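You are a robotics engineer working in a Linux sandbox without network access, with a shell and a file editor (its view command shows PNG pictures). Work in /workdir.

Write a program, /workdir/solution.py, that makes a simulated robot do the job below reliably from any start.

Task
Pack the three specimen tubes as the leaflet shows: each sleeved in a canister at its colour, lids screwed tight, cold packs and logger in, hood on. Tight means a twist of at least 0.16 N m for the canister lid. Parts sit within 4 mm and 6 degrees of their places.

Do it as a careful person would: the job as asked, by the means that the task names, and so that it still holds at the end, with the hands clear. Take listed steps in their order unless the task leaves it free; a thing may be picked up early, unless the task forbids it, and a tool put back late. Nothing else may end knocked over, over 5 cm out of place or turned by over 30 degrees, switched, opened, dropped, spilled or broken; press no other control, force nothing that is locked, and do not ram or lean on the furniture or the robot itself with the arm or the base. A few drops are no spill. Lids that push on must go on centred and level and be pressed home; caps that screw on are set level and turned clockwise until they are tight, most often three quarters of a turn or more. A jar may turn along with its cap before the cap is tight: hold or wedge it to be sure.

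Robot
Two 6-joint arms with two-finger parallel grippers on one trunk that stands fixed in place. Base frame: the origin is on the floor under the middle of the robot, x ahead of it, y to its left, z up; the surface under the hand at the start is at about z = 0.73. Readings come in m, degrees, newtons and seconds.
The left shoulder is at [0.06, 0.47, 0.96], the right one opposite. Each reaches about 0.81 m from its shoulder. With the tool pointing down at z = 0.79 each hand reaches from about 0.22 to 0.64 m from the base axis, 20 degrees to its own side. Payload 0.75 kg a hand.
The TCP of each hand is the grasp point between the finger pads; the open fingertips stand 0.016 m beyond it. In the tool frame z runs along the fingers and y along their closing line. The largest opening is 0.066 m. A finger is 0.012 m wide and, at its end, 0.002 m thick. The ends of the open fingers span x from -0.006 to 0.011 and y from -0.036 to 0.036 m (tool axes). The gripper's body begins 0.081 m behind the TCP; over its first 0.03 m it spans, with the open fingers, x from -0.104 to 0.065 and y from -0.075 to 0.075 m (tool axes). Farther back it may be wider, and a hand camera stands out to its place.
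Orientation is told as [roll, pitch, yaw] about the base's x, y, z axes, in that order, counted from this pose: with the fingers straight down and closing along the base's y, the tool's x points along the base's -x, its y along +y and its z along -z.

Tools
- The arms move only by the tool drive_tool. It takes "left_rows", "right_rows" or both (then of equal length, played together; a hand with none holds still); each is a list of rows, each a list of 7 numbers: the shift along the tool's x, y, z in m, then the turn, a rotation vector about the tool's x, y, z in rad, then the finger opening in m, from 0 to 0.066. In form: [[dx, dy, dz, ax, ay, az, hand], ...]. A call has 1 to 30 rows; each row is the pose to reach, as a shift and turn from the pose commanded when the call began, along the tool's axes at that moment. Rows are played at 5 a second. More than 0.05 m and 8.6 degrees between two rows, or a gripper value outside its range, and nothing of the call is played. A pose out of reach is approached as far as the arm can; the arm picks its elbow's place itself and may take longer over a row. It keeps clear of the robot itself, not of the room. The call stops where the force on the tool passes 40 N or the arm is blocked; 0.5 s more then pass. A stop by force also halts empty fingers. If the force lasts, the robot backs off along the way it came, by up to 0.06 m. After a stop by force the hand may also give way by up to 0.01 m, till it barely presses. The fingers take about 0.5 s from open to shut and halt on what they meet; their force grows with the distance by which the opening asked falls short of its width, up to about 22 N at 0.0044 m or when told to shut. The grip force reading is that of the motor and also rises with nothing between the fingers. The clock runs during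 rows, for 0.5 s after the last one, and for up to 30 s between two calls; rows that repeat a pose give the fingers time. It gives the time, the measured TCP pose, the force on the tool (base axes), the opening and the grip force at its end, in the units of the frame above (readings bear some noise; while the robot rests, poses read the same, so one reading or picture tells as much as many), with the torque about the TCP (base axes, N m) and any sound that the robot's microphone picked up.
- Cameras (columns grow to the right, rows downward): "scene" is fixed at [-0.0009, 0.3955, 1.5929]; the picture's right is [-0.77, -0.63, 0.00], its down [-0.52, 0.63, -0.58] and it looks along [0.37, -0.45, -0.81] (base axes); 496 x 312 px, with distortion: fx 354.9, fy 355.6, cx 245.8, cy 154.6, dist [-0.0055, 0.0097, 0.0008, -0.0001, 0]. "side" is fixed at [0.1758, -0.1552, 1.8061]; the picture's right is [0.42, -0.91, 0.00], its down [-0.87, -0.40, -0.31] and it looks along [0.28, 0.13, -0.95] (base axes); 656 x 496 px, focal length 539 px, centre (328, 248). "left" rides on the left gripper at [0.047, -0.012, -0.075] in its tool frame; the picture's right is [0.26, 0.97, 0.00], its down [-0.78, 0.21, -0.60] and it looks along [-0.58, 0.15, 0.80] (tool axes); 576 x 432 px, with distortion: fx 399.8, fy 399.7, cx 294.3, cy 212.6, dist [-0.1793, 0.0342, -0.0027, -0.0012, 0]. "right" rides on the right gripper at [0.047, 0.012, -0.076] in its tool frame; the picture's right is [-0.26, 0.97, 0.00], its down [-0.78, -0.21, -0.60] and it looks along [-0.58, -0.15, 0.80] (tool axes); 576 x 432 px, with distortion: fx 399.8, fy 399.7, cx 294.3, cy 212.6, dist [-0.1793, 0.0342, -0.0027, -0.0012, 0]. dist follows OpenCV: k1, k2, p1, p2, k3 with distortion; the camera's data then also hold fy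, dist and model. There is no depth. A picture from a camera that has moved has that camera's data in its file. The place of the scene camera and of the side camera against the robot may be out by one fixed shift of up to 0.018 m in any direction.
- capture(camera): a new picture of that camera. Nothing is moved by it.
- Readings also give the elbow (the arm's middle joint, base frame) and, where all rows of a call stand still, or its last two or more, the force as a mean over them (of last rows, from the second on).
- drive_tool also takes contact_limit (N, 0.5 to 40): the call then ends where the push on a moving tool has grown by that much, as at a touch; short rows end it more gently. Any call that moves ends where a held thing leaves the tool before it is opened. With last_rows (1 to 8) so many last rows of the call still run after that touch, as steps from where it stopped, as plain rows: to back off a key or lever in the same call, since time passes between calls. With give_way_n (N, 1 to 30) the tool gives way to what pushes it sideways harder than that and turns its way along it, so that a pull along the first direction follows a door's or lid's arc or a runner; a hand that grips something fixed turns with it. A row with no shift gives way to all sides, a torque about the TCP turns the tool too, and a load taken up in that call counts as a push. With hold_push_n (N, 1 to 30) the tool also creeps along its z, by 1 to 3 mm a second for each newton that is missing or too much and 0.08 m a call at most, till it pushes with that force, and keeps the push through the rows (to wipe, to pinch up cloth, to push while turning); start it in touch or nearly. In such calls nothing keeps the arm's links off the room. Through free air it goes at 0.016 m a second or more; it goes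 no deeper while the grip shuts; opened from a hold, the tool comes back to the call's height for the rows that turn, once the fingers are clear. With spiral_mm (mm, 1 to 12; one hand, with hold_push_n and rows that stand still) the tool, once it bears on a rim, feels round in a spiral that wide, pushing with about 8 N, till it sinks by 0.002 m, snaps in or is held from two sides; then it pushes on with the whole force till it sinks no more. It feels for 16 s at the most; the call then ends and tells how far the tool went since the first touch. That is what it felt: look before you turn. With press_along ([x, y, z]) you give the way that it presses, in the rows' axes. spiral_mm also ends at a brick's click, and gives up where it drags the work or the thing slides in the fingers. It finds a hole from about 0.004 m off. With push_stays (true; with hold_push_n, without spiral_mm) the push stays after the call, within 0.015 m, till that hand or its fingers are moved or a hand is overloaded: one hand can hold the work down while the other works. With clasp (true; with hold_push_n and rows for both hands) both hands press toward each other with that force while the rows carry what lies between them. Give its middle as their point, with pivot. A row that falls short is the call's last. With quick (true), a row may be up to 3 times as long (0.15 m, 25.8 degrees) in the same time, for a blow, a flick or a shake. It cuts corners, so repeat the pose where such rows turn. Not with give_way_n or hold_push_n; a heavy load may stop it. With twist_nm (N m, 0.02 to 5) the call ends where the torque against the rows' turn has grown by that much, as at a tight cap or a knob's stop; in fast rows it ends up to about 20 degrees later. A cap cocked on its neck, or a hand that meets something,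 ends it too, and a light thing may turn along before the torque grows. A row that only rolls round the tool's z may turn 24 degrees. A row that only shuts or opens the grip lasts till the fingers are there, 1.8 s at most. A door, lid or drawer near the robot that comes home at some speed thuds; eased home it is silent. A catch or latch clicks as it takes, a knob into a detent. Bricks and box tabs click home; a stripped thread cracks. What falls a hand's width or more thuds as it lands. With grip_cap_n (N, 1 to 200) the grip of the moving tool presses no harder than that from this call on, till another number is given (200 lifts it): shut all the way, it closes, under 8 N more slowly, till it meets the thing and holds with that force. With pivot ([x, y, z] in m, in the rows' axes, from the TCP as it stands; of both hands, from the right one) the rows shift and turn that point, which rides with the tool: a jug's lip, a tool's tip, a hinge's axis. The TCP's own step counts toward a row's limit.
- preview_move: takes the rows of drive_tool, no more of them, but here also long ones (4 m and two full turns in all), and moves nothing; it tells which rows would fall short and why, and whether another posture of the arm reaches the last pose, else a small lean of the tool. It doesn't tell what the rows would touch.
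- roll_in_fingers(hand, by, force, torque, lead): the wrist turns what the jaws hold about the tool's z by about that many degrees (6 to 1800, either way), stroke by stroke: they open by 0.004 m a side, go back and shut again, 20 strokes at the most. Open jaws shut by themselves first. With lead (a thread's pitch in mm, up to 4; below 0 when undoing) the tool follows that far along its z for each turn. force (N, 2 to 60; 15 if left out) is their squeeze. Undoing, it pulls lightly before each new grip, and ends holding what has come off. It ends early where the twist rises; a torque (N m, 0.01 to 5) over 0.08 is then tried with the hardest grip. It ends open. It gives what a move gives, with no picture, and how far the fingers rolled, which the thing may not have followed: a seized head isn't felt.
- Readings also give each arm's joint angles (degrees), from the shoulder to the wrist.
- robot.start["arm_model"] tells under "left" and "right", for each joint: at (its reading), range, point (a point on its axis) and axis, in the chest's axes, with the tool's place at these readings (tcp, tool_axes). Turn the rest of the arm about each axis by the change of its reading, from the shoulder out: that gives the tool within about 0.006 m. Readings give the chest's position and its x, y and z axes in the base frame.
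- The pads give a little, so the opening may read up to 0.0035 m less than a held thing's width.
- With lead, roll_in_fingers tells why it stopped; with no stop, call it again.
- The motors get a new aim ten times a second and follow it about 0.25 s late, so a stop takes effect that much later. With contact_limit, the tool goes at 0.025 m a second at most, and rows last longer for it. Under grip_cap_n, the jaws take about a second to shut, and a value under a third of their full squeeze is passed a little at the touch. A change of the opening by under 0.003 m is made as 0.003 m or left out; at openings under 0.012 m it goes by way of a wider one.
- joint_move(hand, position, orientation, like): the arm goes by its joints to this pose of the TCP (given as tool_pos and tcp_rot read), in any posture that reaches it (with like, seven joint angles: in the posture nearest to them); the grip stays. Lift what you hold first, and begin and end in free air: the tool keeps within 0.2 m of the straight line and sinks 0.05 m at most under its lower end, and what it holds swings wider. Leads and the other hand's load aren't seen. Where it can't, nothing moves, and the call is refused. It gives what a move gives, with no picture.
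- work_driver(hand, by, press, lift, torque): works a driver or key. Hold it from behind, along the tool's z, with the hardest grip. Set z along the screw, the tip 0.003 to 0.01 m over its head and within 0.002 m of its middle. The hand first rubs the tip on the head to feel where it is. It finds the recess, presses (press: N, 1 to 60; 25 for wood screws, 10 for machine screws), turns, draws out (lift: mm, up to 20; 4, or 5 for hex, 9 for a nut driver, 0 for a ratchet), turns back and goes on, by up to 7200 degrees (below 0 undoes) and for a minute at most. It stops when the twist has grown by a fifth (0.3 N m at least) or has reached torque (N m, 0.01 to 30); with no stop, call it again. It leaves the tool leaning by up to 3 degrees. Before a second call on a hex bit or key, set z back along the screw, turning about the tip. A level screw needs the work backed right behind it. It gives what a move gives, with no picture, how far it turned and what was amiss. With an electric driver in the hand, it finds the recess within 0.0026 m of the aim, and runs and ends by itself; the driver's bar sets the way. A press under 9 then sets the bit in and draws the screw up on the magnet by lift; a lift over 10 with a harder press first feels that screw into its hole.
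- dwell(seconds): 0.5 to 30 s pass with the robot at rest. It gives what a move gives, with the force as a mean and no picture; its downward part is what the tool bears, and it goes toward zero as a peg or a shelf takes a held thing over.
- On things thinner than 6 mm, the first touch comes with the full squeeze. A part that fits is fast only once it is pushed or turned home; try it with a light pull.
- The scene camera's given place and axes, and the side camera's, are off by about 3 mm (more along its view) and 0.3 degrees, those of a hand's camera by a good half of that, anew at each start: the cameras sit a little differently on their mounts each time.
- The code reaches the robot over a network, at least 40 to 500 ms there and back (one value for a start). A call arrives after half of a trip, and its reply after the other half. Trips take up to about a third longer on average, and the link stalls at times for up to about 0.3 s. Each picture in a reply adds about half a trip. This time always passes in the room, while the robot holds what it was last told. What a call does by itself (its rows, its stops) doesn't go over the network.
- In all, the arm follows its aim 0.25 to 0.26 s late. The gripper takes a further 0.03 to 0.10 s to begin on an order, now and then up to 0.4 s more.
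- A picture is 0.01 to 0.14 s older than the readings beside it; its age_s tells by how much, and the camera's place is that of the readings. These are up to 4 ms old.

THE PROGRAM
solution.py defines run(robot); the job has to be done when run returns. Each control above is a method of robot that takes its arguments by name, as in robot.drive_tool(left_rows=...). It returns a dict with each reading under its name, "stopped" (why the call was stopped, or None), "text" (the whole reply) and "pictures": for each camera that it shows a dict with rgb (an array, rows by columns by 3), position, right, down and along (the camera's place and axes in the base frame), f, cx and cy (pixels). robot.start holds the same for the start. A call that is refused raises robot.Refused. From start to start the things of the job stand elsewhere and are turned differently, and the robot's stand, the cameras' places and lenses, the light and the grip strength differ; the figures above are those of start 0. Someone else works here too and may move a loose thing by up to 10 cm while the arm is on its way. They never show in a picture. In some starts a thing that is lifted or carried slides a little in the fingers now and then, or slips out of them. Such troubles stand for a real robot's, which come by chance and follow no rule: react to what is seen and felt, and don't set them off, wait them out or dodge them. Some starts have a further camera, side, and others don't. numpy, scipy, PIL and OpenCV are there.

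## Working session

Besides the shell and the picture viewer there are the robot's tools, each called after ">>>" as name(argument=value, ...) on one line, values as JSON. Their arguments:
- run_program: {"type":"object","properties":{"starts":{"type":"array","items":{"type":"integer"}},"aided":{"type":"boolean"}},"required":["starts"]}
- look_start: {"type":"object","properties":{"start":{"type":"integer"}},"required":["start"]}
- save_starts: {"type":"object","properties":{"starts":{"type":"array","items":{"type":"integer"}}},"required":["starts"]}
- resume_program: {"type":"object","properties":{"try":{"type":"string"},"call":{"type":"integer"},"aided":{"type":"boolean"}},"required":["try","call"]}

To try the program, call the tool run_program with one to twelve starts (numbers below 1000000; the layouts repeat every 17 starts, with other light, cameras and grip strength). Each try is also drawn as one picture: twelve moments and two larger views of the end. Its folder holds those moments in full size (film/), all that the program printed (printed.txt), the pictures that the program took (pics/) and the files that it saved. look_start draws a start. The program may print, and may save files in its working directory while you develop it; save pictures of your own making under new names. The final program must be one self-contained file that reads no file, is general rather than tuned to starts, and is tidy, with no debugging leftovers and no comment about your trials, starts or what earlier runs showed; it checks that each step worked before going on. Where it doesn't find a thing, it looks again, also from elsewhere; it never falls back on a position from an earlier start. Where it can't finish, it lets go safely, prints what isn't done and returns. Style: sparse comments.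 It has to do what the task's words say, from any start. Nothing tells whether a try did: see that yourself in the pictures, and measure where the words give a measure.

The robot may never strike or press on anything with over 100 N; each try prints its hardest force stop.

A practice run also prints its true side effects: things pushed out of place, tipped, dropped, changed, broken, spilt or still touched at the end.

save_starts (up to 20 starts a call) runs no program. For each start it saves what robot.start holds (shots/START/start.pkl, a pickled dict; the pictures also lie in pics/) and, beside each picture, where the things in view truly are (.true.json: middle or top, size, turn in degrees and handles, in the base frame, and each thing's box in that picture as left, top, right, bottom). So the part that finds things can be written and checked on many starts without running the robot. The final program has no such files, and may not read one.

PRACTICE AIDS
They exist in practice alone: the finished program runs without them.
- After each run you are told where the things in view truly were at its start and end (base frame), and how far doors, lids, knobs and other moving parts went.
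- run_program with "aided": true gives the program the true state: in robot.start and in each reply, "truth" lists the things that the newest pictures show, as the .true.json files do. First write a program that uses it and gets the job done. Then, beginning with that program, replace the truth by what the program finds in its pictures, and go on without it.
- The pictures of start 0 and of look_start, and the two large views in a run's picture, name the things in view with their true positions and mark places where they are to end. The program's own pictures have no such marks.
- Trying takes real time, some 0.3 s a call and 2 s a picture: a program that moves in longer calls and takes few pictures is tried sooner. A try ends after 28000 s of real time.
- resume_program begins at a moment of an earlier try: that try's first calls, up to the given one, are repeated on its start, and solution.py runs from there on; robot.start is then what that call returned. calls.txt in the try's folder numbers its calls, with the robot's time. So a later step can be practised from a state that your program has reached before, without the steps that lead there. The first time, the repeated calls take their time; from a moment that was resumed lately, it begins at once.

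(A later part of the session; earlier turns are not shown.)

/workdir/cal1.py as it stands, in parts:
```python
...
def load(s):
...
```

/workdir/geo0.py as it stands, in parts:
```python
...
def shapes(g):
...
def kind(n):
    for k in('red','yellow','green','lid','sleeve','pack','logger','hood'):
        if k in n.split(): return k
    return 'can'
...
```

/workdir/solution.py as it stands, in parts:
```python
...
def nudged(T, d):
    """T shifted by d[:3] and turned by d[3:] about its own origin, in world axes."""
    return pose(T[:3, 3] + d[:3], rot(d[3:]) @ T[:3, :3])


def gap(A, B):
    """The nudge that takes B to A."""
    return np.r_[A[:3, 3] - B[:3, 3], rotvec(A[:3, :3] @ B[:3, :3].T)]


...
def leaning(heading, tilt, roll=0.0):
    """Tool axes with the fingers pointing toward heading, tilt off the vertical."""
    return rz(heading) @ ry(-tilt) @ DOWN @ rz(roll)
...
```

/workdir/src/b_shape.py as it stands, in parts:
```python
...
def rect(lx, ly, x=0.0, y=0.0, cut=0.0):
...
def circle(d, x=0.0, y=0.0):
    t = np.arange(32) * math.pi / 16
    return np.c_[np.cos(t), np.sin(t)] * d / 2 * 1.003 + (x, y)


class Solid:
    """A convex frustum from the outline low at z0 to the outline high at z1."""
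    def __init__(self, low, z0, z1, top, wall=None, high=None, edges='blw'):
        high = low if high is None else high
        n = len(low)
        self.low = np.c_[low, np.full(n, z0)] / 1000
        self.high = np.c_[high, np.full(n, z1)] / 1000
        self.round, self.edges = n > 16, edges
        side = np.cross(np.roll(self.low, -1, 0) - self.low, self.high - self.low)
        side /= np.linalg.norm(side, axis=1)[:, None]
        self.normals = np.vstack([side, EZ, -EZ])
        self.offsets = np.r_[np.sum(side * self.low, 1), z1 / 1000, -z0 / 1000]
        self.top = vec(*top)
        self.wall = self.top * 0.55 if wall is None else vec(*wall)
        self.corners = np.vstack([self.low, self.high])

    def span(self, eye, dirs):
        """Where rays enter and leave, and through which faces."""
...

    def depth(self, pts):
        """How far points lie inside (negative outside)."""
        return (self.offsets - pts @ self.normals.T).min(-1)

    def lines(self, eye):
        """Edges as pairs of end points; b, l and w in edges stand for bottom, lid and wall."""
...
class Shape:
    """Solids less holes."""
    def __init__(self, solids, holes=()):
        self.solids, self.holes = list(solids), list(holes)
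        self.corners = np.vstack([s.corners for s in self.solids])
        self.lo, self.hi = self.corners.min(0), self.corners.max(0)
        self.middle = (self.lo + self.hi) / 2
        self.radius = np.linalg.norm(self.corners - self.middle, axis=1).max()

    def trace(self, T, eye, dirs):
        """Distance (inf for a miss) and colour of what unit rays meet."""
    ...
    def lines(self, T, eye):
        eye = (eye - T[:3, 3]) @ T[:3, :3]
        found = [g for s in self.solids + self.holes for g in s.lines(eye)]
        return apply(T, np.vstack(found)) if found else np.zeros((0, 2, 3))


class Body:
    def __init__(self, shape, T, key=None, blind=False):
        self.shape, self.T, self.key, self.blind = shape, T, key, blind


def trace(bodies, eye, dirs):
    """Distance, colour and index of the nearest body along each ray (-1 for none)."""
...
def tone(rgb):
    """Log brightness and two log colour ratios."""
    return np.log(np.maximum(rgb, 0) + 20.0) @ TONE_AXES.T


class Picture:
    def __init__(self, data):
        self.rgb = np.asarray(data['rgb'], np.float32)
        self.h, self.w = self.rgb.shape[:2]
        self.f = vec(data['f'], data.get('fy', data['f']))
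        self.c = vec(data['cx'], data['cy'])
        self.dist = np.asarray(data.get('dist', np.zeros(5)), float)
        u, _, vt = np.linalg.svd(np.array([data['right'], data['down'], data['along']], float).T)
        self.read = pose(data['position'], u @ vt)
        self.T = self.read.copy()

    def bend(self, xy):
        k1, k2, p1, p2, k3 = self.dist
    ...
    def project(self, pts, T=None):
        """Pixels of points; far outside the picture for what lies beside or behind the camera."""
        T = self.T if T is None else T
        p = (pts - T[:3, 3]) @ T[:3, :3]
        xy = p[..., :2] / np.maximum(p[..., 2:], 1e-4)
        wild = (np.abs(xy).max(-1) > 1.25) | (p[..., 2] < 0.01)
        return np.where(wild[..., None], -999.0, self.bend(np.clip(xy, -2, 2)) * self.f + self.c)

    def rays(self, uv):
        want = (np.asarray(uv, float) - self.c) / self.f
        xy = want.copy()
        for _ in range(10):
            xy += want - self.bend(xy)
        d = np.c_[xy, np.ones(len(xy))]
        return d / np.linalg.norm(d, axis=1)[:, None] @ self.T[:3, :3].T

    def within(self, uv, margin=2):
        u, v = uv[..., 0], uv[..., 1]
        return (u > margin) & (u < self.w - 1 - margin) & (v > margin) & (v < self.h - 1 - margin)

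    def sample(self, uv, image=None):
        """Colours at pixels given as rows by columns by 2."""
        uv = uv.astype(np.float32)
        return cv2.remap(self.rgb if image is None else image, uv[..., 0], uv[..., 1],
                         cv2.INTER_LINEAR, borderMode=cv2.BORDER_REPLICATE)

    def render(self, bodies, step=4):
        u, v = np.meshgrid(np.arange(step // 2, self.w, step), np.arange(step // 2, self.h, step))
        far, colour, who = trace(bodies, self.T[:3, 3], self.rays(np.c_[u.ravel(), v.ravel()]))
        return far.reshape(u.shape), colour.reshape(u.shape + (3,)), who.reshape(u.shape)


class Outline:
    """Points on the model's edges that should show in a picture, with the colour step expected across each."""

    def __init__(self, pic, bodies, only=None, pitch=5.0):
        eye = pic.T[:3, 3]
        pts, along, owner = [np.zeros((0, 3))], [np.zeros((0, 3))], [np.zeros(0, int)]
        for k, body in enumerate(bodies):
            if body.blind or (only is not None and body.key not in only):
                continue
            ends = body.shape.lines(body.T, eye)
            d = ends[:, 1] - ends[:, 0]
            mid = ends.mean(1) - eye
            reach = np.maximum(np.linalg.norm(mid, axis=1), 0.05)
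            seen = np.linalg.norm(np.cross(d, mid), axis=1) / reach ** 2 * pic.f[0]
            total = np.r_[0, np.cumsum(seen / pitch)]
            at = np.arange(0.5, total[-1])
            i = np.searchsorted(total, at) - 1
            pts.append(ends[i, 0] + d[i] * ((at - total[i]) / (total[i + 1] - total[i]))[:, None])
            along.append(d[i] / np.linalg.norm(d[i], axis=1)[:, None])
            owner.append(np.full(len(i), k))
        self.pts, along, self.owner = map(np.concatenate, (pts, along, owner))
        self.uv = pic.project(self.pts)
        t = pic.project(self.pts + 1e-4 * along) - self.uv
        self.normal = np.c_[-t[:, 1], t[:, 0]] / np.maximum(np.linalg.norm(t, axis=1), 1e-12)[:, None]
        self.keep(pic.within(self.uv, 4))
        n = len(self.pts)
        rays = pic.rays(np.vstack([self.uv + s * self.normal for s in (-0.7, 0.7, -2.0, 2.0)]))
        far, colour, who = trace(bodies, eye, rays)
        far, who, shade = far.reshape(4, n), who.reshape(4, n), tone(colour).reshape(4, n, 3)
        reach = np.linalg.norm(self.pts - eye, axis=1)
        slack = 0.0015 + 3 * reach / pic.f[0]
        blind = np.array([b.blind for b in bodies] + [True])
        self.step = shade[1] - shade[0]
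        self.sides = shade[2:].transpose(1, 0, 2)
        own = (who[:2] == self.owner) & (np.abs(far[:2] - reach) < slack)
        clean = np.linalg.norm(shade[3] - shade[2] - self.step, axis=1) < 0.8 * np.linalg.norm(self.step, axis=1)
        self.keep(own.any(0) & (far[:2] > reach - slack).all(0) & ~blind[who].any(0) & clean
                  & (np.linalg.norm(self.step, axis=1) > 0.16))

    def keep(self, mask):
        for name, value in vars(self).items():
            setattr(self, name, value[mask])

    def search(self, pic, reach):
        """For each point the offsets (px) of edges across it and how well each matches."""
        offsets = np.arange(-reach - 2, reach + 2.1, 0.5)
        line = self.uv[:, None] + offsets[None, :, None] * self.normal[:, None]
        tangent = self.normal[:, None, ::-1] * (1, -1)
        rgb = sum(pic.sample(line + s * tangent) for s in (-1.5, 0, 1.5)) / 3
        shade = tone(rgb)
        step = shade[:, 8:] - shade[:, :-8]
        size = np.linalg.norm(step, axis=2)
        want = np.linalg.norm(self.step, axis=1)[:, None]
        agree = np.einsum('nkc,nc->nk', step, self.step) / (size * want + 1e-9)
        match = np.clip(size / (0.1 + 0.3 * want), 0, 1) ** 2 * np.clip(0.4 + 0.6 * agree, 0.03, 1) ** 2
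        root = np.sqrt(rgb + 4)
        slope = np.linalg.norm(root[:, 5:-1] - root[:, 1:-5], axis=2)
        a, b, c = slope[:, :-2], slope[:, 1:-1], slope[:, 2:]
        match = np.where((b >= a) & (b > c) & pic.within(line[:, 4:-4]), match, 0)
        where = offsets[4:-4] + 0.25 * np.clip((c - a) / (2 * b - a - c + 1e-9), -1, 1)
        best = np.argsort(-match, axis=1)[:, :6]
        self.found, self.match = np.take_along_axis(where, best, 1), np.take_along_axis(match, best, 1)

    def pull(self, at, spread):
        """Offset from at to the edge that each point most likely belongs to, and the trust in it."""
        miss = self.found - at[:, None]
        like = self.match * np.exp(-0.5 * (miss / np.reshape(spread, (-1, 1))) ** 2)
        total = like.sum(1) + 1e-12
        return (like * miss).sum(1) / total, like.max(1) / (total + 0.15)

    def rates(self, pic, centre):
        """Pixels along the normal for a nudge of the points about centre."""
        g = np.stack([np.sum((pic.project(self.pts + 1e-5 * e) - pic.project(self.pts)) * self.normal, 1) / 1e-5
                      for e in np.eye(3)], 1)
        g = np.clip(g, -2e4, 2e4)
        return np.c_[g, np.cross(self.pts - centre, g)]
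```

View /workdir/v/a.png

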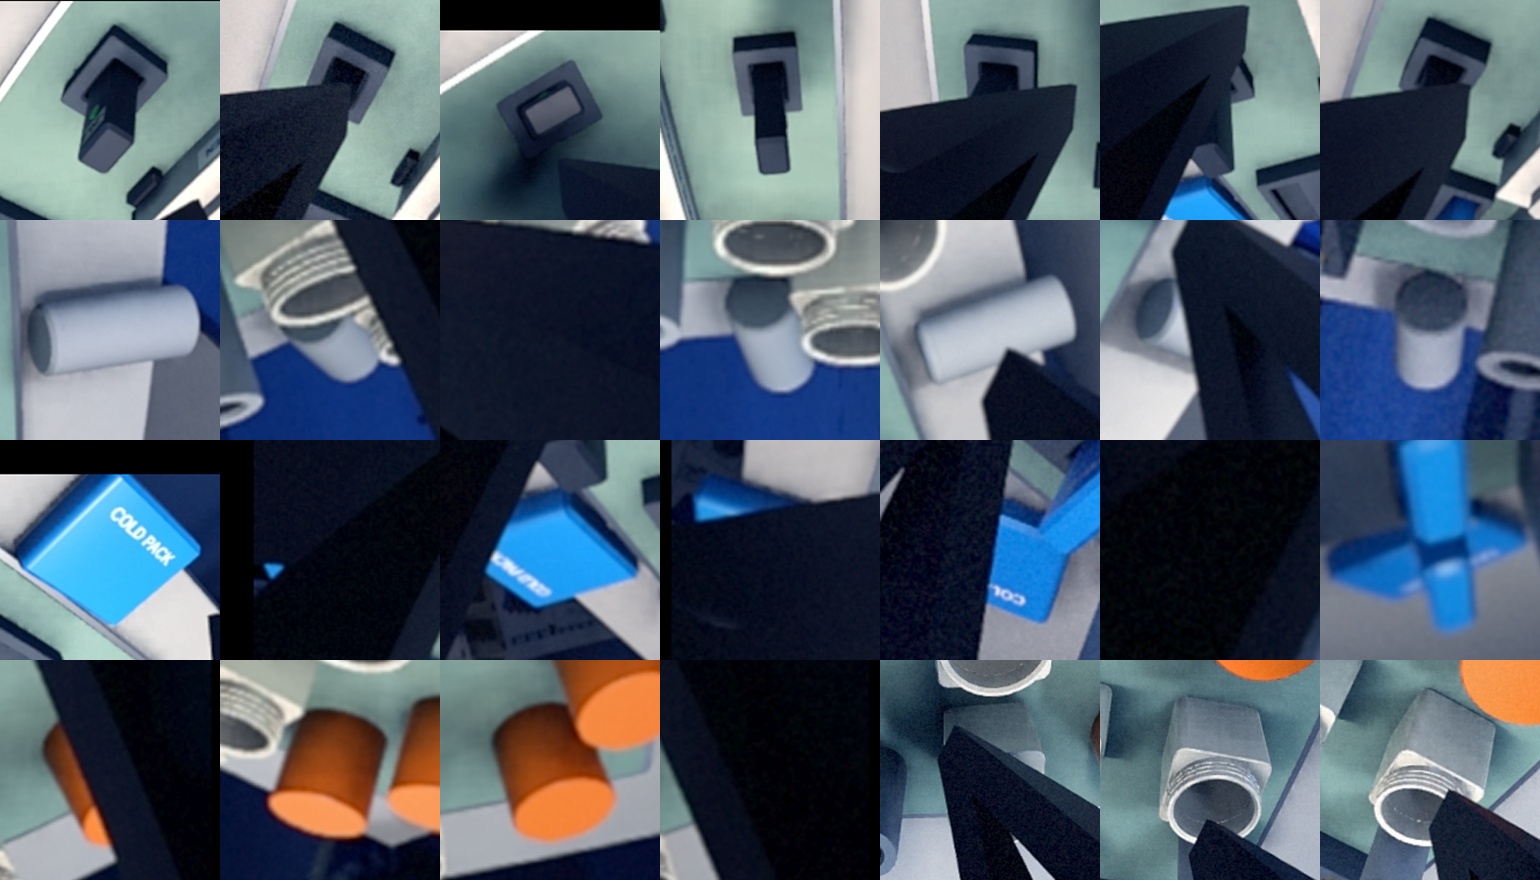

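```bash
cd /workdir && cat > src/a_kin.py <<'E'
"""Packs three specimen tubes into the shipper, in the order of the leaflet.

The world frame has its origin on the table under the middle of the tray. Lengths are in m, except in the shapes.
"""
import itertools
import math

import cv2
import numpy as np
from scipy.spatial.transform import Rotation

DEG, MM = math.pi / 180, 0.001
EYE = np.eye(3)
EX, EY, EZ = EYE


class Setback(Exception):
    """A step did not work and may be tried again."""


# ---------------------------------------------------------------- geometry

def vec(*a):
    return np.array(a, float)


def norm(v):
    return np.sqrt(np.sum(np.square(v), -1))


def unit(v):
    return v / np.maximum(norm(v), 1e-12)[..., None]


def spin(axis, angle):
    R = np.zeros(np.shape(angle) + (3, 3))
    i, j = (axis + 1) % 3, (axis + 2) % 3
    R[..., axis, axis] = 1
    R[..., i, i] = R[..., j, j] = np.cos(angle)
    R[..., j, i], R[..., i, j] = np.sin(angle), -np.sin(angle)
    return R


def rx(angle):
    return spin(0, angle)


def ry(angle):
    return spin(1, angle)


def rz(angle):
    return spin(2, angle)


def rot(v):
    return cv2.Rodrigues(np.asarray(v, float))[0]


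def rotvec(R):
    return Rotation.from_matrix(R).as_rotvec()


def between(a, b):
    return np.arccos(np.clip(np.sum(a * b, -1), -1, 1))


def pose(p=(0, 0, 0), R=EYE):
    T = np.zeros(np.broadcast_shapes(np.shape(p)[:-1], np.shape(R)[:-2]) + (4, 4))
    T[..., :3, :3], T[..., :3, 3], T[..., 3, 3] = R, p, 1
    return T


def inv(T):
    R = T[..., :3, :3].swapaxes(-1, -2)
    return pose(-(R @ T[..., :3, 3:])[..., 0], R)


def apply(T, pts):
    if np.ndim(pts) == 1:
        return T[..., :3, :3] @ pts + T[..., :3, 3]
    return pts @ T[..., :3, :3].swapaxes(-1, -2) + T[..., None, :3, 3]


def shifted(T, d):
    return pose(T[..., :3, 3] + d, T[..., :3, :3])


def backed(T, distance):
    return shifted(T, -distance * T[..., :3, 2])


def nudged(T, d):
    """T shifted by d[:3] and turned by d[3:] about its own origin, in world axes."""
    return pose(T[:3, 3] + d[:3], rot(d[3:]) @ T[:3, :3])


def gap(A, B):
    """The nudge that takes B to A."""
    return np.r_[A[:3, 3] - B[:3, 3], rotvec(A[:3, :3] @ B[:3, :3].T)]


def turned(T, centre, R):
    return pose(centre - R @ centre, R) @ T


def levelled(T, axis):
    """T turned the shortest way until its given axis points up."""
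    up = T[:3, :3] @ axis
    return nudged(T, np.r_[0, 0, 0, unit(np.cross(up, EZ)) * between(up, EZ)])


def grid(*axes):
    return np.stack(np.meshgrid(*axes, indexing='ij'), -1).reshape(-1, len(axes))


# ---------------------------------------------------------------- arm kinematics, in the shoulder's frame

DOWN = np.diag([-1.0, 1, -1])
FLANGE = np.array([[0.0, 0, 1], [0, 1, 0], [-1, 0, 0]])
UPPER, FORE, TOOL = vec(0.06, 0, 0.3), 0.3, 0.1998
UPPER_LEN, UPPER_LEAN = norm(UPPER), math.atan2(0.06, 0.3)
Q_LOW = vec(-110, -75, -57.5, -160, 10, -160) * DEG
Q_HIGH = vec(110, 67, 80, 160, 114, 160) * DEG


def from_rpy(rpy):
    r, p, y = np.asarray(rpy) * DEG
    return rz(y) @ ry(p) @ rx(r) @ DOWN


def to_rpy(R):
    return Rotation.from_matrix(R @ DOWN).as_euler('xyz', degrees=True)


def chain(q):
    """Tool pose, a point on each joint's axis, and these axes."""
    R1 = rz(q[..., 0])
    R2 = R1 @ ry(q[..., 1])
    R3 = R2 @ ry(q[..., 2])
    R4 = R3 @ rx(q[..., 3])
    R5 = R4 @ ry(q[..., 4])
    R = R5 @ rx(q[..., 5]) @ FLANGE
    elbow = R2 @ UPPER
    wrist = elbow + FORE * R3[..., 0]
    points = np.stack([0 * elbow, 0 * elbow, elbow, wrist, wrist, wrist], -2)
    axes = np.stack([R1[..., 2], R1[..., 1], R1[..., 1], R3[..., 0], R4[..., 1], R5[..., 0]], -2)
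    return pose(wrist + TOOL * R[..., 2], R), points, axes


def fk(q):
    return chain(q)[0]


def twists(axes, points, at):
    """How a pose at the point at is nudged by turns about these axes."""
    return np.vstack([np.cross(axes, at - points).T, axes.T])


def ik(T):
    """Joint angles with the elbow up; nan out of reach."""
    w = T[..., :3, 3] - TOOL * T[..., :3, 2]
    d = norm(w)
    with np.errstate(invalid='ignore'):
        lift = np.arccos((UPPER_LEN ** 2 + d * d - FORE ** 2) / (2 * UPPER_LEN * d))
        bend = np.arccos((d * d - UPPER_LEN ** 2 - FORE ** 2) / (2 * UPPER_LEN * FORE))
    q1 = np.arctan2(w[..., 1], w[..., 0])
    q2 = np.arctan2(norm(w[..., :2]), w[..., 2]) - lift - UPPER_LEAN
    q3 = bend + UPPER_LEAN - math.pi / 2
    M = ry(-q2 - q3) @ rz(-q1) @ T[..., :3, :3] @ FLANGE.T
    return np.stack([q1, q2, q3, np.arctan2(M[..., 1, 0], -M[..., 2, 0]), np.arccos(np.clip(M[..., 0, 0], -1, 1)),
                     np.arctan2(M[..., 0, 1], M[..., 0, 2])], -1)


def weight_torques(q, load):
    """Torque of the arm's own weight and of a load (kg) on each joint."""
    T, points, axes = chain(q)
    elbow, wrist = points[..., 2, :], points[..., 3, :]
    masses = ((0.8, 0.7 * elbow, 2), (0.75, 0.45 * elbow + 0.55 * wrist, 3), (0.1, wrist + 0.04 * T[..., :3, 2], 5),
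              (0.65, apply(T, vec(-0.025, 0, -0.1)), 6), (load, T[..., :3, 3], 6))
    return sum(np.sum(axes * np.cross(at[..., None, :] - points, -9.81 * mass * EZ), -1) * (np.arange(6) < joints)
               for mass, at, joints in masses)


def leaning(heading, tilt, roll=0.0):
    """Tool axes with the fingers pointing toward heading, tilt off the vertical."""
    return rz(heading) @ ry(-tilt) @ DOWN @ rz(roll)
E
python - <<'E'
s=open('/workdir/old_b_shape.py').read()
s=s.replace("""        self.normals = np.vstack([side, EZ, -EZ])""","""        self.normals = np.vstack([side, EZ, -EZ])""")
s=s.replace("""        side = np.cross(np.roll(self.low, -1, 0) - self.low, self.high - self.low)
        side /= np.linalg.norm(side, axis=1)[:, None]
""","""        side = unit(np.cross(np.roll(self.low, -1, 0) - self.low, self.high - self.low))
""")
s=s.replace('''    def depth(self, pts):
        """How far points lie inside (negative outside)."""
        return (self.offsets - pts @ self.normals.T).min(-1)

''','''    def distance(self, pts):
        """Signed distance of points from the box or cylinder round the solid."""
        d = np.abs(pts - self.middle)
        if self.round:
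            d = np.stack([norm(d[..., :2]) - self.half[0], d[..., 2] - self.half[2]], -1)
        else:
            d = d - self.half
        return norm(np.maximum(d, 0)) + np.minimum(d.max(-1), 0)

''')
s=s.replace("""        self.corners = np.vstack([self.low, self.high])
""","""        self.corners = np.vstack([self.low, self.high])
        self.middle, self.half = (self.corners.max(0) + self.corners.min(0)) / 2, np.ptp(self.corners, axis=0) / 2
""")
s=s.replace("np.linalg.norm(self.corners - self.middle, axis=1).max()","norm(self.corners - self.middle).max()")
s=s.replace('''    def __init__(self, shape, T, key=None, blind=False):
        self.shape, self.T, self.key, self.blind = shape, T, key, blind
''','''    """A shape at a pose; slop is how far its edges may lie from the model's, None for a mere occluder."""

    def __init__(self, shape, T=pose(), slop=None):
        self.shape, self.T, self.slop = shape, T, slop


def clearance(pts, radii, bodies, limit=0.05):
    """Least distance of each set of spheres from the bodies, up to limit."""
    least = np.full(pts.shape[:-1], limit)
    for body in bodies:
        local = (pts - body.T[:3, 3]) @ body.T[:3, :3]
        near = np.maximum(body.shape.lo - local, local - body.shape.hi).max(-1) - radii < limit
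        if near.any():
            d = np.min([solid.distance(local[near]) for solid in body.shape.solids], 0)
            least[near] = np.minimum(least[near], d - np.broadcast_to(radii, near.shape)[near])
    return least.min(-1)
''')
a=s.index("class Outline:")
s=s[:a]+'''class Outline:
    """Points on the edges of the chosen bodies that should show in a picture, with the colour step across each."""

    def __init__(self, pic, bodies, chosen, pitch=5.0):
        eye = pic.T[:3, 3]
        pts, along, owner = [], [], []
        for body in chosen:
            ends = body.shape.lines(body.T, eye)
            d = ends[:, 1] - ends[:, 0]
            mid = ends.mean(1) - eye
            seen = norm(np.cross(d, mid)) / np.maximum(norm(mid), 0.05) ** 2 * pic.f[0]
            total = np.r_[0, np.cumsum(seen / pitch)]
            at = np.arange(0.5, total[-1])
            i = np.searchsorted(total, at) - 1
            pts.append(ends[i, 0] + d[i] * ((at - total[i]) / (total[i + 1] - total[i]))[:, None])
            along.append(unit(d[i]))
            owner.append(np.full(len(i), bodies.index(body)))
        self.pts, along, self.owner = map(np.concatenate, (pts, along, owner))
        self.uv = pic.project(self.pts)
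        self.normal = unit((pic.project(self.pts + 1e-4 * along) - self.uv)[:, ::-1] * (-1, 1))
        self.keep(pic.within(self.uv, 4))
        n = len(self.pts)
        rays = pic.rays(np.vstack([self.uv + s * self.normal for s in (-0.7, 0.7, -2.0, 2.0)]))
        far, colour, who = trace(bodies, eye, rays)
        far, who, shade = far.reshape(4, n), who.reshape(4, n), tone(colour).reshape(4, n, 3)
        reach = norm(self.pts - eye)
        slack = 0.0015 + 3 * reach / pic.f[0]
        slop = np.array([b.slop for b in bodies] + [0.0], float)
        self.scale = pic.f[0] / reach
        self.blur = np.hypot(slop[self.owner] * self.scale, 0.6)
        self.step = shade[1] - shade[0]
        self.sides, self.inner = shade[2:].transpose(1, 0, 2), (who[2:] == self.owner).T
        own = (who[:2] == self.owner) & (np.abs(far[:2] - reach) < slack)
        clean = norm(shade[3] - shade[2] - self.step) < 0.8 * norm(self.step)
        self.keep(own.any(0) & (far[:2] > reach - slack).all(0) & ~np.isnan(slop[who]).any(0) & clean
                  & (norm(self.step) > 0.16))

    def __len__(self):
        return len(self.pts)

    def keep(self, mask):
        for name, value in vars(self).items():
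            setattr(self, name, value[mask])

    def search(self, pic, reach):
        """For each point the offsets (px) of edges across it and how well each matches."""
        offsets = np.arange(-int(reach) - 2, int(reach) + 2.1, 0.5)
        line = self.uv[:, None] + offsets[None, :, None] * self.normal[:, None]
        tangent = self.normal[:, None, ::-1] * (1, -1)
        rgb = sum(pic.sample(line + s * tangent) for s in (-1.5, 0, 1.5)) / 3
        shade = tone(rgb)
        step = shade[:, 8:] - shade[:, :-8]
        size, want = norm(step), norm(self.step)[:, None]
        agree = np.einsum('nkc,nc->nk', step, self.step) / (size * want + 1e-9)
        match = np.clip(size / (0.1 + 0.3 * want), 0, 1) ** 2 * np.clip(0.4 + 0.6 * agree, 0.03, 1) ** 2
        root = np.sqrt(rgb + 4)
        slope = norm(root[:, 5:-1] - root[:, 1:-5])
        a, b, c = slope[:, :-2], slope[:, 1:-1], slope[:, 2:]
        match = np.where((b >= a) & (b > c) & pic.within(line[:, 4:-4]), match, 0)
        where = offsets[4:-4] + 0.25 * np.clip((c - a) / (2 * b - a - c + 1e-9), -1, 1)
        best = np.argsort(-match, axis=1)[:, :6]
        self.found, self.match = np.take_along_axis(where, best, 1), np.take_along_axis(match, best, 1)

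    def pull(self, at, spread):
        """Offset from at to the edge that each point most likely belongs to, and the trust in it."""
        miss = self.found - at[:, None]
        like = self.match * np.exp(-0.5 * (miss / spread[:, None]) ** 2)
        total = like.sum(1) + 1e-12
        return (like * miss).sum(1) / total, like.max(1) / (total + 0.15)

    def rates(self, pic, centre):
        """Pixels along the normal for a nudge of the points about centre."""
        g = np.sum((pic.project(self.pts + 1e-5 * EYE[:, None]) - self.uv) * self.normal, 2).T / 1e-5
        return np.c_[g, np.cross(self.pts - centre, g)]


def align(terms, prior, offset, doubt):
    """The nudge that lays outlines on their edges, the information in them and the support of each point.

    terms are (outline, rates, picture); the pose is offset from where prior (an information matrix) has it,
    and doubt (a covariance) is how far off it may be.
    """
    spreads = [np.sqrt(np.einsum('ni,ij,nj->n', J, doubt, J)) for _, J, _ in terms]
    for (outline, _, pic), spread in zip(terms, spreads):
        outline.search(pic, min(40, 4 + 2.5 * np.percentile(spread, 80)))
    d = np.zeros(6)
    for share in (1, 0.7, 0.5, 0.35, 0.25, 0.2):
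        A, b = np.zeros((6, 6)), -prior @ (offset + d)
        for (outline, J, _), spread in zip(terms, spreads):
            width = np.hypot(share * spread, outline.blur)
            miss, trust = outline.pull(J @ d, 1.3 * width)
            w = trust / width ** 2 / 6
            A, b = A + J.T @ (J * w[:, None]), b + J.T @ (w * miss)
        d += np.linalg.solve(A + prior, b)
    return d, A, np.concatenate([o.pull(J @ d, 0.5 + o.blur)[1] for o, J, _ in terms])
'''
s=s.replace("d / np.linalg.norm(d, axis=1)[:, None] @ self.T[:3, :3].T","unit(d) @ self.T[:3, :3].T")
s=s.replace("self.rgb = np.asarray(data['rgb'], np.float32)","self.rgb = np.ascontiguousarray(data['rgb'], np.uint8)")
s=s.replace("""        return cv2.remap(self.rgb if image is None else image, uv[..., 0], uv[..., 1],
                         cv2.INTER_LINEAR, borderMode=cv2.BORDER_REPLICATE)""","""        return cv2.remap(self.rgb if image is None else image, uv[..., 0], uv[..., 1],
                         cv2.INTER_LINEAR, borderMode=cv2.BORDER_REPLICATE).astype(np.float32)""")
a=s.index("    def render(self"); b=s.index("class Outline:")
s=s[:a].rstrip()+"\n\n\n"+s[b:]
s=s.replace("        self.T = self.read.copy()\n","        self.T = self.read\n        self.screens = []\n")
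open('/workdir/src/b_shape.py','w').write(s)
E
cat > src/c_model.py <<'E'


# ---------------------------------------------------------------- the bench, its parts and the gripper

MAT_TOP, RACK_FLOOR, TRAY_FLOOR, LEDGE, TRAY_TOP = 8, 12, 25, 44, 59
MAT_X, MAT_Y = (-195, 138.6), (-426, 430)
TABLE_FRONT, TABLE_LEFT = -255, 500
POCKETS = [(0, 78), (0, 0), (0, -78)]
SLOTS = [(57, 63), (57, -63), (-57, 63), (-57, -63)]
LOGGER_SLOT, LABEL_X = (-57, 0), -35
TUBE_HOLES = [(105, 210), (105, 290), (105, 370)]
RACK_SLOTS = [(x, y) for x in (-153, -97) for y in (-227, -343)]
STAND = (-155, -60)
COLOURS = {'red': (240, 35, 40), 'yellow': (250, 220, 55), 'green': (22, 190, 65)}
WHITE, SLATE, GREY = (235, 228, 222), (40, 45, 62), (130, 128, 130)


def tray_shape(labels):
    holes = []
    for lx, ly, (x, y) in ([(47.1, 47.1, p) for p in POCKETS] + [(19.5, 84.4, p) for p in SLOTS]
                           + [(17.3, 27.4, LOGGER_SLOT)]):
        holes += [Solid(rect(lx, ly, x, y), TRAY_FLOOR, TRAY_TOP - 1.99, (125, 122, 125), (35, 38, 48), edges='lb'),
                  Solid(rect(lx, ly, x, y), TRAY_TOP - 2, TRAY_TOP + 0.01, WHITE, GREY, rect(lx + 4, ly + 4, x, y), '')]
    return Shape([Solid(rect(186, 260.2), MAT_TOP, LEDGE, WHITE, (55, 65, 75), edges='lw'),
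                  Solid(rect(152.2, 226.5), LEDGE - 0.1, TRAY_TOP - 2, WHITE, (60, 62, 70), edges='lb'),
                  Solid(rect(152.2, 226.5), TRAY_TOP - 2, TRAY_TOP, WHITE, GREY, rect(148.2, 222.5), '')]
                 + [Solid(rect(11.3, 33.4, LABEL_X, y), TRAY_TOP - 1, TRAY_TOP + 0.1, COLOURS[name], edges='l')
                    for name, (_, y) in zip(labels, POCKETS)], holes)


def slab(xs, ys, z0, z1, top, wall=None, edges='l'):
    return Shape([Solid(rect(np.ptp(xs), np.ptp(ys), np.mean(xs), np.mean(ys)), z0, z1, top, wall, edges=edges)])


def rack(lx, ly, x, y, top):
    return Body(Shape([Solid(rect(lx, ly, x, y), MAT_TOP, top, SLATE, (18, 20, 28))]), slop=0.8 * MM)


MAT = Body(slab(MAT_X, MAT_Y, 0, MAT_TOP, (110, 150, 130), (110, 150, 130)), slop=2 * MM)
TABLE = Body(slab((TABLE_FRONT, 700), (-1500, TABLE_LEFT), -30, 0, (190, 182, 182)), slop=4 * MM)
RACKS = [rack(33.5, 199, 105.4, 290.5, 36.7), rack(92, 220, -125, -285.3, 22.8), rack(35.5, 47.4, *STAND, 23.2)]
LEAFLET = Body(slab((0, 40), (-300, 300), 0, 340, WHITE), pose((0.15, 0, 0), ry(22 * DEG)))


class Kind:
    """A sort of part: its shape, its turns about z that look alike, the axes that may point up and its grips."""

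    def __init__(self, name, shape, turns, ups, grips, mass, squeeze=200):
        self.name, self.shape, self.mass, self.squeeze = name, shape, mass, squeeze
        self.round = turns > 4
        self.turns = pose(R=rz(np.arange(turns) * 2 * math.pi / turns))
        self.ups, self.half = ups, shape.hi[2]
        self.grips, self.widths, self.costs = map(np.array, zip(*grips))
        fine = clearance(apply(self.grips, PALM), 0.0, [Body(shape)]) > 3 * MM
        self.grips, self.widths, self.costs = self.grips[fine], self.widths[fine], self.costs[fine]
        rings = [(s.low, s.high) for s in shape.solids]
        self.skin = np.vstack([(a + t * (b - a))[::4 if len(a) > 16 else 1] for a, b in rings for t in (0, 0.5, 1)])
        if not self.round:
            self.skin = np.vstack([self.skin] + [apply(pose(), box_points(s.middle - s.half, s.middle + s.half, 0.025))
                                                 for s in shape.solids[:1]])

    def height(self, T):
        """How far the origin lies above the lowest point."""
        return -(self.shape.corners @ T[2, :3]).min()


def box_points(lo, hi, step):
    pts = grid(*(np.linspace(a, b, int((b - a) / step) + 2) for a, b in zip(lo, hi)))
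    return pts[(np.isclose(pts, lo) | np.isclose(pts, hi)).any(1)]


def grips(frame, width, points, leans=range(-105, 106, 7), shorts=(0, 5, 9), cost=0.0):
    """Tool poses that close along the y of frame on points (x, y, z, cost), leaning off its z."""
    return [(pose(vec(*p[:3]) * MM, frame @ ry(lean * DEG) @ DOWN) @ pose(vec(-2, 0, -4 - short) * MM),
             width * MM, cost + p[3] + 0.02 * short ** 2) for p in points for lean in leans for short in shorts]


def on_axis(*heights):
    return [(0, 0, z, cost) for z, cost in heights]


FINGER_Z = vec(16, 12, 7, 1, -6, -14, -22, -31, -40, -50, -60, -70)
FINGER = np.vstack([np.c_[np.interp(FINGER_Z, (-60, 16), x), np.interp(FINGER_Z, (-70, 16), y), FINGER_Z]
                    for x in ((-35, -6), (-5, 2.5), (25, 11)) for y in ((0, 0), (42, 3))]) * MM
BLOCKS = [((-38, -75, -115), (20, 75, -70)), ((-104, -22, -125), (-38, 22, -75)), ((20, -28, -105), (63, 28, -70))]
PALM = np.vstack([box_points(vec(*lo) * MM, vec(*hi) * MM, 0.024) for lo, hi in BLOCKS])
PALM = PALM[PALM[:, 2] > -0.106]


def finger_points(opening):
    half = FINGER + (0, opening / 2, 0)
    return np.vstack([half, half * (1, -1, 1)])


def gripper_shape(opening, grow=0.0):
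    """Fingers in slices, and the blocks behind them."""
    def cut(z, side):
        x = [np.interp(z, (-60, 16), ends) for ends in ((-35 - grow, -6 - grow), (25 + grow, 11 + grow))]
        y = np.interp(z, (-70, 16), (42, 3))
        return rect(x[1] - x[0], y + 2 * grow, np.mean(x), side * (opening / MM + y) / 2)
    levels = (-70, 16 + grow) if grow else (-70, -50, -34, -20, -8, 4, 16)
    fingers = [Solid(cut(a, side), a, b, SLATE, high=cut(b, side))
               for a, b in zip(levels, levels[1:]) for side in (1, -1)]
    blocks = [slab((lo[0], hi[0]), (lo[1], hi[1]), lo[2], hi[2], SLATE).solids[0] for lo, hi in BLOCKS]
    return Shape(fingers + blocks + [Solid(rect(70, 70), -230, -110, SLATE)])


IVORY, FOAM, ORANGE, BLUE = (225, 215, 200), (165, 168, 185), (250, 120, 50), (45, 140, 245)
CANISTER = Kind(
    'canister',
    Shape([Solid(rect(46, 46, cut=3.4), -33, 18.6, IVORY, (120, 125, 115)),
           Solid(circle(44), 18, 33, IVORY, (150, 150, 140), edges='lw')],
          [Solid(circle(37.1), -30, 33.1, (100, 100, 100), (55, 57, 62), edges='l')]),
    4, (EZ, EY, -EZ), grips(EYE, 46, on_axis((16, 0.3), (11, 0), (0, 0), (-12, 0.2))), 0.04)
SLEEVE = Kind(
    'sleeve',
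    Shape([Solid(circle(35.3), -36, 38, FOAM, (65, 75, 90), edges='lw'),
           Solid(circle(32), -38, -36, FOAM, (65, 75, 90), circle(35.3), 'b')],
          [Solid(circle(18), -35, 38.1, (15, 15, 22), (15, 15, 22), edges='l')]),
    24, (EZ, EY, -EZ), grips(EYE, 35.3, on_axis((33, 0.6), (28, 0.2), (20, 0), (5, 0), (-12, 0.2))), 0.01)
TUBES = {name: Kind(
    name + ' tube',
    Shape([Solid(circle(16.5), -44, 30, (170, 170, 175), (150, 152, 160), edges='w'),
           Solid(circle(17.1), 29, 44, colour, vec(*colour) * 0.6)]),
    24, (EZ, EY), grips(EYE, 17, on_axis((38, 0.2), (33, 0), (20, 0), (0, 0), (-20, 0.2))), 0.015)
    for name, colour in COLOURS.items()}
LID = Kind(
    'lid',
    Shape([Solid(circle(51.7), -25, 25, ORANGE, (160, 55, 15))],
          [Solid(circle(45), -25.1, 22, (110, 40, 12), (70, 22, 8), edges='b')]),
    24, (EZ, EY, -EZ), grips(EYE, 52, on_axis((17, 0.3), (10, 0), (0, 0), (-10, 0.2))), 0.03)
PACK = Kind(
    'cold pack',
    Shape([Solid(rect(83, 18, cut=3.3), -30, 30, BLUE, (8, 50, 130), edges='blw'),
           Solid(rect(83, 18, cut=3.3), 30, 33, BLUE, (30, 120, 230), rect(77, 12, cut=1.6), 'l'),
           Solid(rect(77, 12, cut=1.6), -33, -30, BLUE, (8, 50, 130), rect(83, 18, cut=3.3), 'b'),
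           Solid(rect(56, 18.1), 14, 24, (130, 185, 245), (35, 70, 140), edges='')]),
    2, (EZ, EY, EX, -EZ),
    grips(EYE, 18, [(x, 0, z, (x / 30) ** 2 + c) for x in (0, -15, 15, -28, 28) for z, c in ((24, 0.3), (16, 0))],
          range(-91, 92, 7), (0, 6))
    + grips(rx(90 * DEG), 66, [(x, 0, 0, 0) for x in (0, -14, 14)], (-14, 0, 14), (5, 7), 1.0)
    + grips(rx(-90 * DEG), 66, [(x, 0, 0, 0) for x in (0, -14, 14)], (-14, 0, 14), (5, 7), 1.0), 0.08)
LOGGER = Kind(
    'logger',
    Shape([Solid(rect(26, 16, cut=1.5), -34, 34, (52, 54, 68), (14, 15, 22)),
           Solid(rect(16, 0.2, 0, -8), 12, 22, (50, 110, 70), (20, 50, 35), edges='')]),
    1, (EZ, EY, -EY, EX, -EX),
    [grip for k in range(4) for grip in grips(rz(k * 90 * DEG), 26 if k % 2 else 16,
                                              on_axis((29, 0.4), (24, 0.1), (10, 0), (-10, 0.2)))], 0.03)
HOOD = Kind(
    'hood',
    Shape([Solid(rect(260, 186, cut=2), -63, 36.1, (245, 240, 235), (65, 75, 85)),
           Solid(rect(80, 16, cut=2), 36, 63, (35, 85, 240), (5, 20, 110))]),
    1, (EZ,),
    [grip for k in (0, 2) for grip in grips(rz(k * 90 * DEG), 16, [(x, 0, 54, (x / 10) ** 2) for x in (0, -8, 8)],
                                            range(-63, 64, 3), (0, 3))], 0.25)


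class Part(Body):
    def __init__(self, kind, T):
        super().__init__(kind.shape, T, 0.35 * MM)
        self.kind = kind
        self.holder = None
        self.placed = False

    @property
    def at(self):
        return self.T[:3, 3]
E
cat > build.py <<'E'
import glob,sys,re
def source(dev=True,extra=None):
    s=''.join(open(f).read() for f in sorted(glob.glob('/workdir/src/[a-y]_*.py')))
    if dev: s+='\n\n'+open('/workdir/src/z_dev.py').read()+('\n'+open(extra).read() if extra else '')
    else: s=''.join(l for l in s.splitlines(True) if not l.rstrip().endswith('#dev'))
    return s
if __name__=='__main__':
    a=sys.argv[1:]; s=source(a[:1]!=['final'],a[0] if a and a[0]!='final' else None); compile(s,'solution.py','exec'); open('/workdir/solution.py','w').write(s); print(len(s.splitlines()),'lines')
E
touch src/z_dev.py; OMP_NUM_THREADS=1 python -c "
import build,time;t=time.time();exec(build.source());print(time.time()-t,len(PALM),[(k.name,len(k.grips),len(k.skin)) for k in (CANISTER,SLEEVE,LID,PACK,LOGGER,HOOD)])
q=np.random.uniform(Q_LOW,Q_HIGH,(1000,6)); e=np.abs(ik(fk(q))-q).max(1); print((e>1e-6).mean())
"; python - <<'E'
import pickle
o,L=pickle.load(open('/workdir/runs/003_start0/log.pkl','rb'))
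print(L[-1][2]['text']); p=L[4][2]; print(p['text']); print({k:v for k,v in list(p['pictures'].values())[0].items() if k!='rgb'})
E
```

```text
0.4085688591003418 108 [('canister', 372, 82), ('sleeve', 465, 48), ('lid', 372, 24), ('cold pack', 576, 124), ('logger', 1488, 60), ('hood', 426, 378)]
0.147
clock: 272.1
left_tool_pos: [0.2689, 0.45, 1.0165]
left_tcp_rot: [0.1, 0.8, 0.1]
left_wrist_force: [0.5, -0.3, 0.3]
left_moment: [0.0, 0.0, -0.01]
left_width: 0.04
left_grip_force: 0.1
left_joint angles: [5.4, -27.4, 0.0, 124.5, 0.0, 83.6, 5.5]
left_elbow: [-0.0251, 0.4781, 1.2539]
right_tool_pos: [0.3, -0.3048, 0.9633]
right_tcp_rot: [-1.0, 1.4, 0.1]
right_wrist_force: [-0.3, -0.5, -3.3]
right_moment: [0.09, -0.13, -0.03]
right_width: 0.066
right_grip_force: 0.1
right_joint angles: [34.5, -8.3, 0.0, 118.3, 0.0, 71.8, 34.4]
right_elbow: [0.0731, -0.461, 1.2651]
right joints allow a turn about the tool's z of: [140.0, -210.0]
chest position: [0.0, -0.0001, 0.96]
chest axes: [[1.0, 0.0, 0.0], [0.0, 1.0, 0.0], [0.0, 0.0, 1.0]]
taken
{'position': array([ 0.3191, -0.0214,  1.0204]), 'right': array([-0.2599,  0.9304, -0.2584]), 'down': array([0.7184, 0.3652, 0.5921]), 'along': array([ 0.6452, -0.0317, -0.7633]), 'f': 399.8, 'cx': 294.3, 'cy': 212.6, 'fy': 399.7, 'dist': array([-0.1793,  0.0342, -0.0027, -0.0012,  0.    ]), 'model': 'radial', 'age_s': 0.038}
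```

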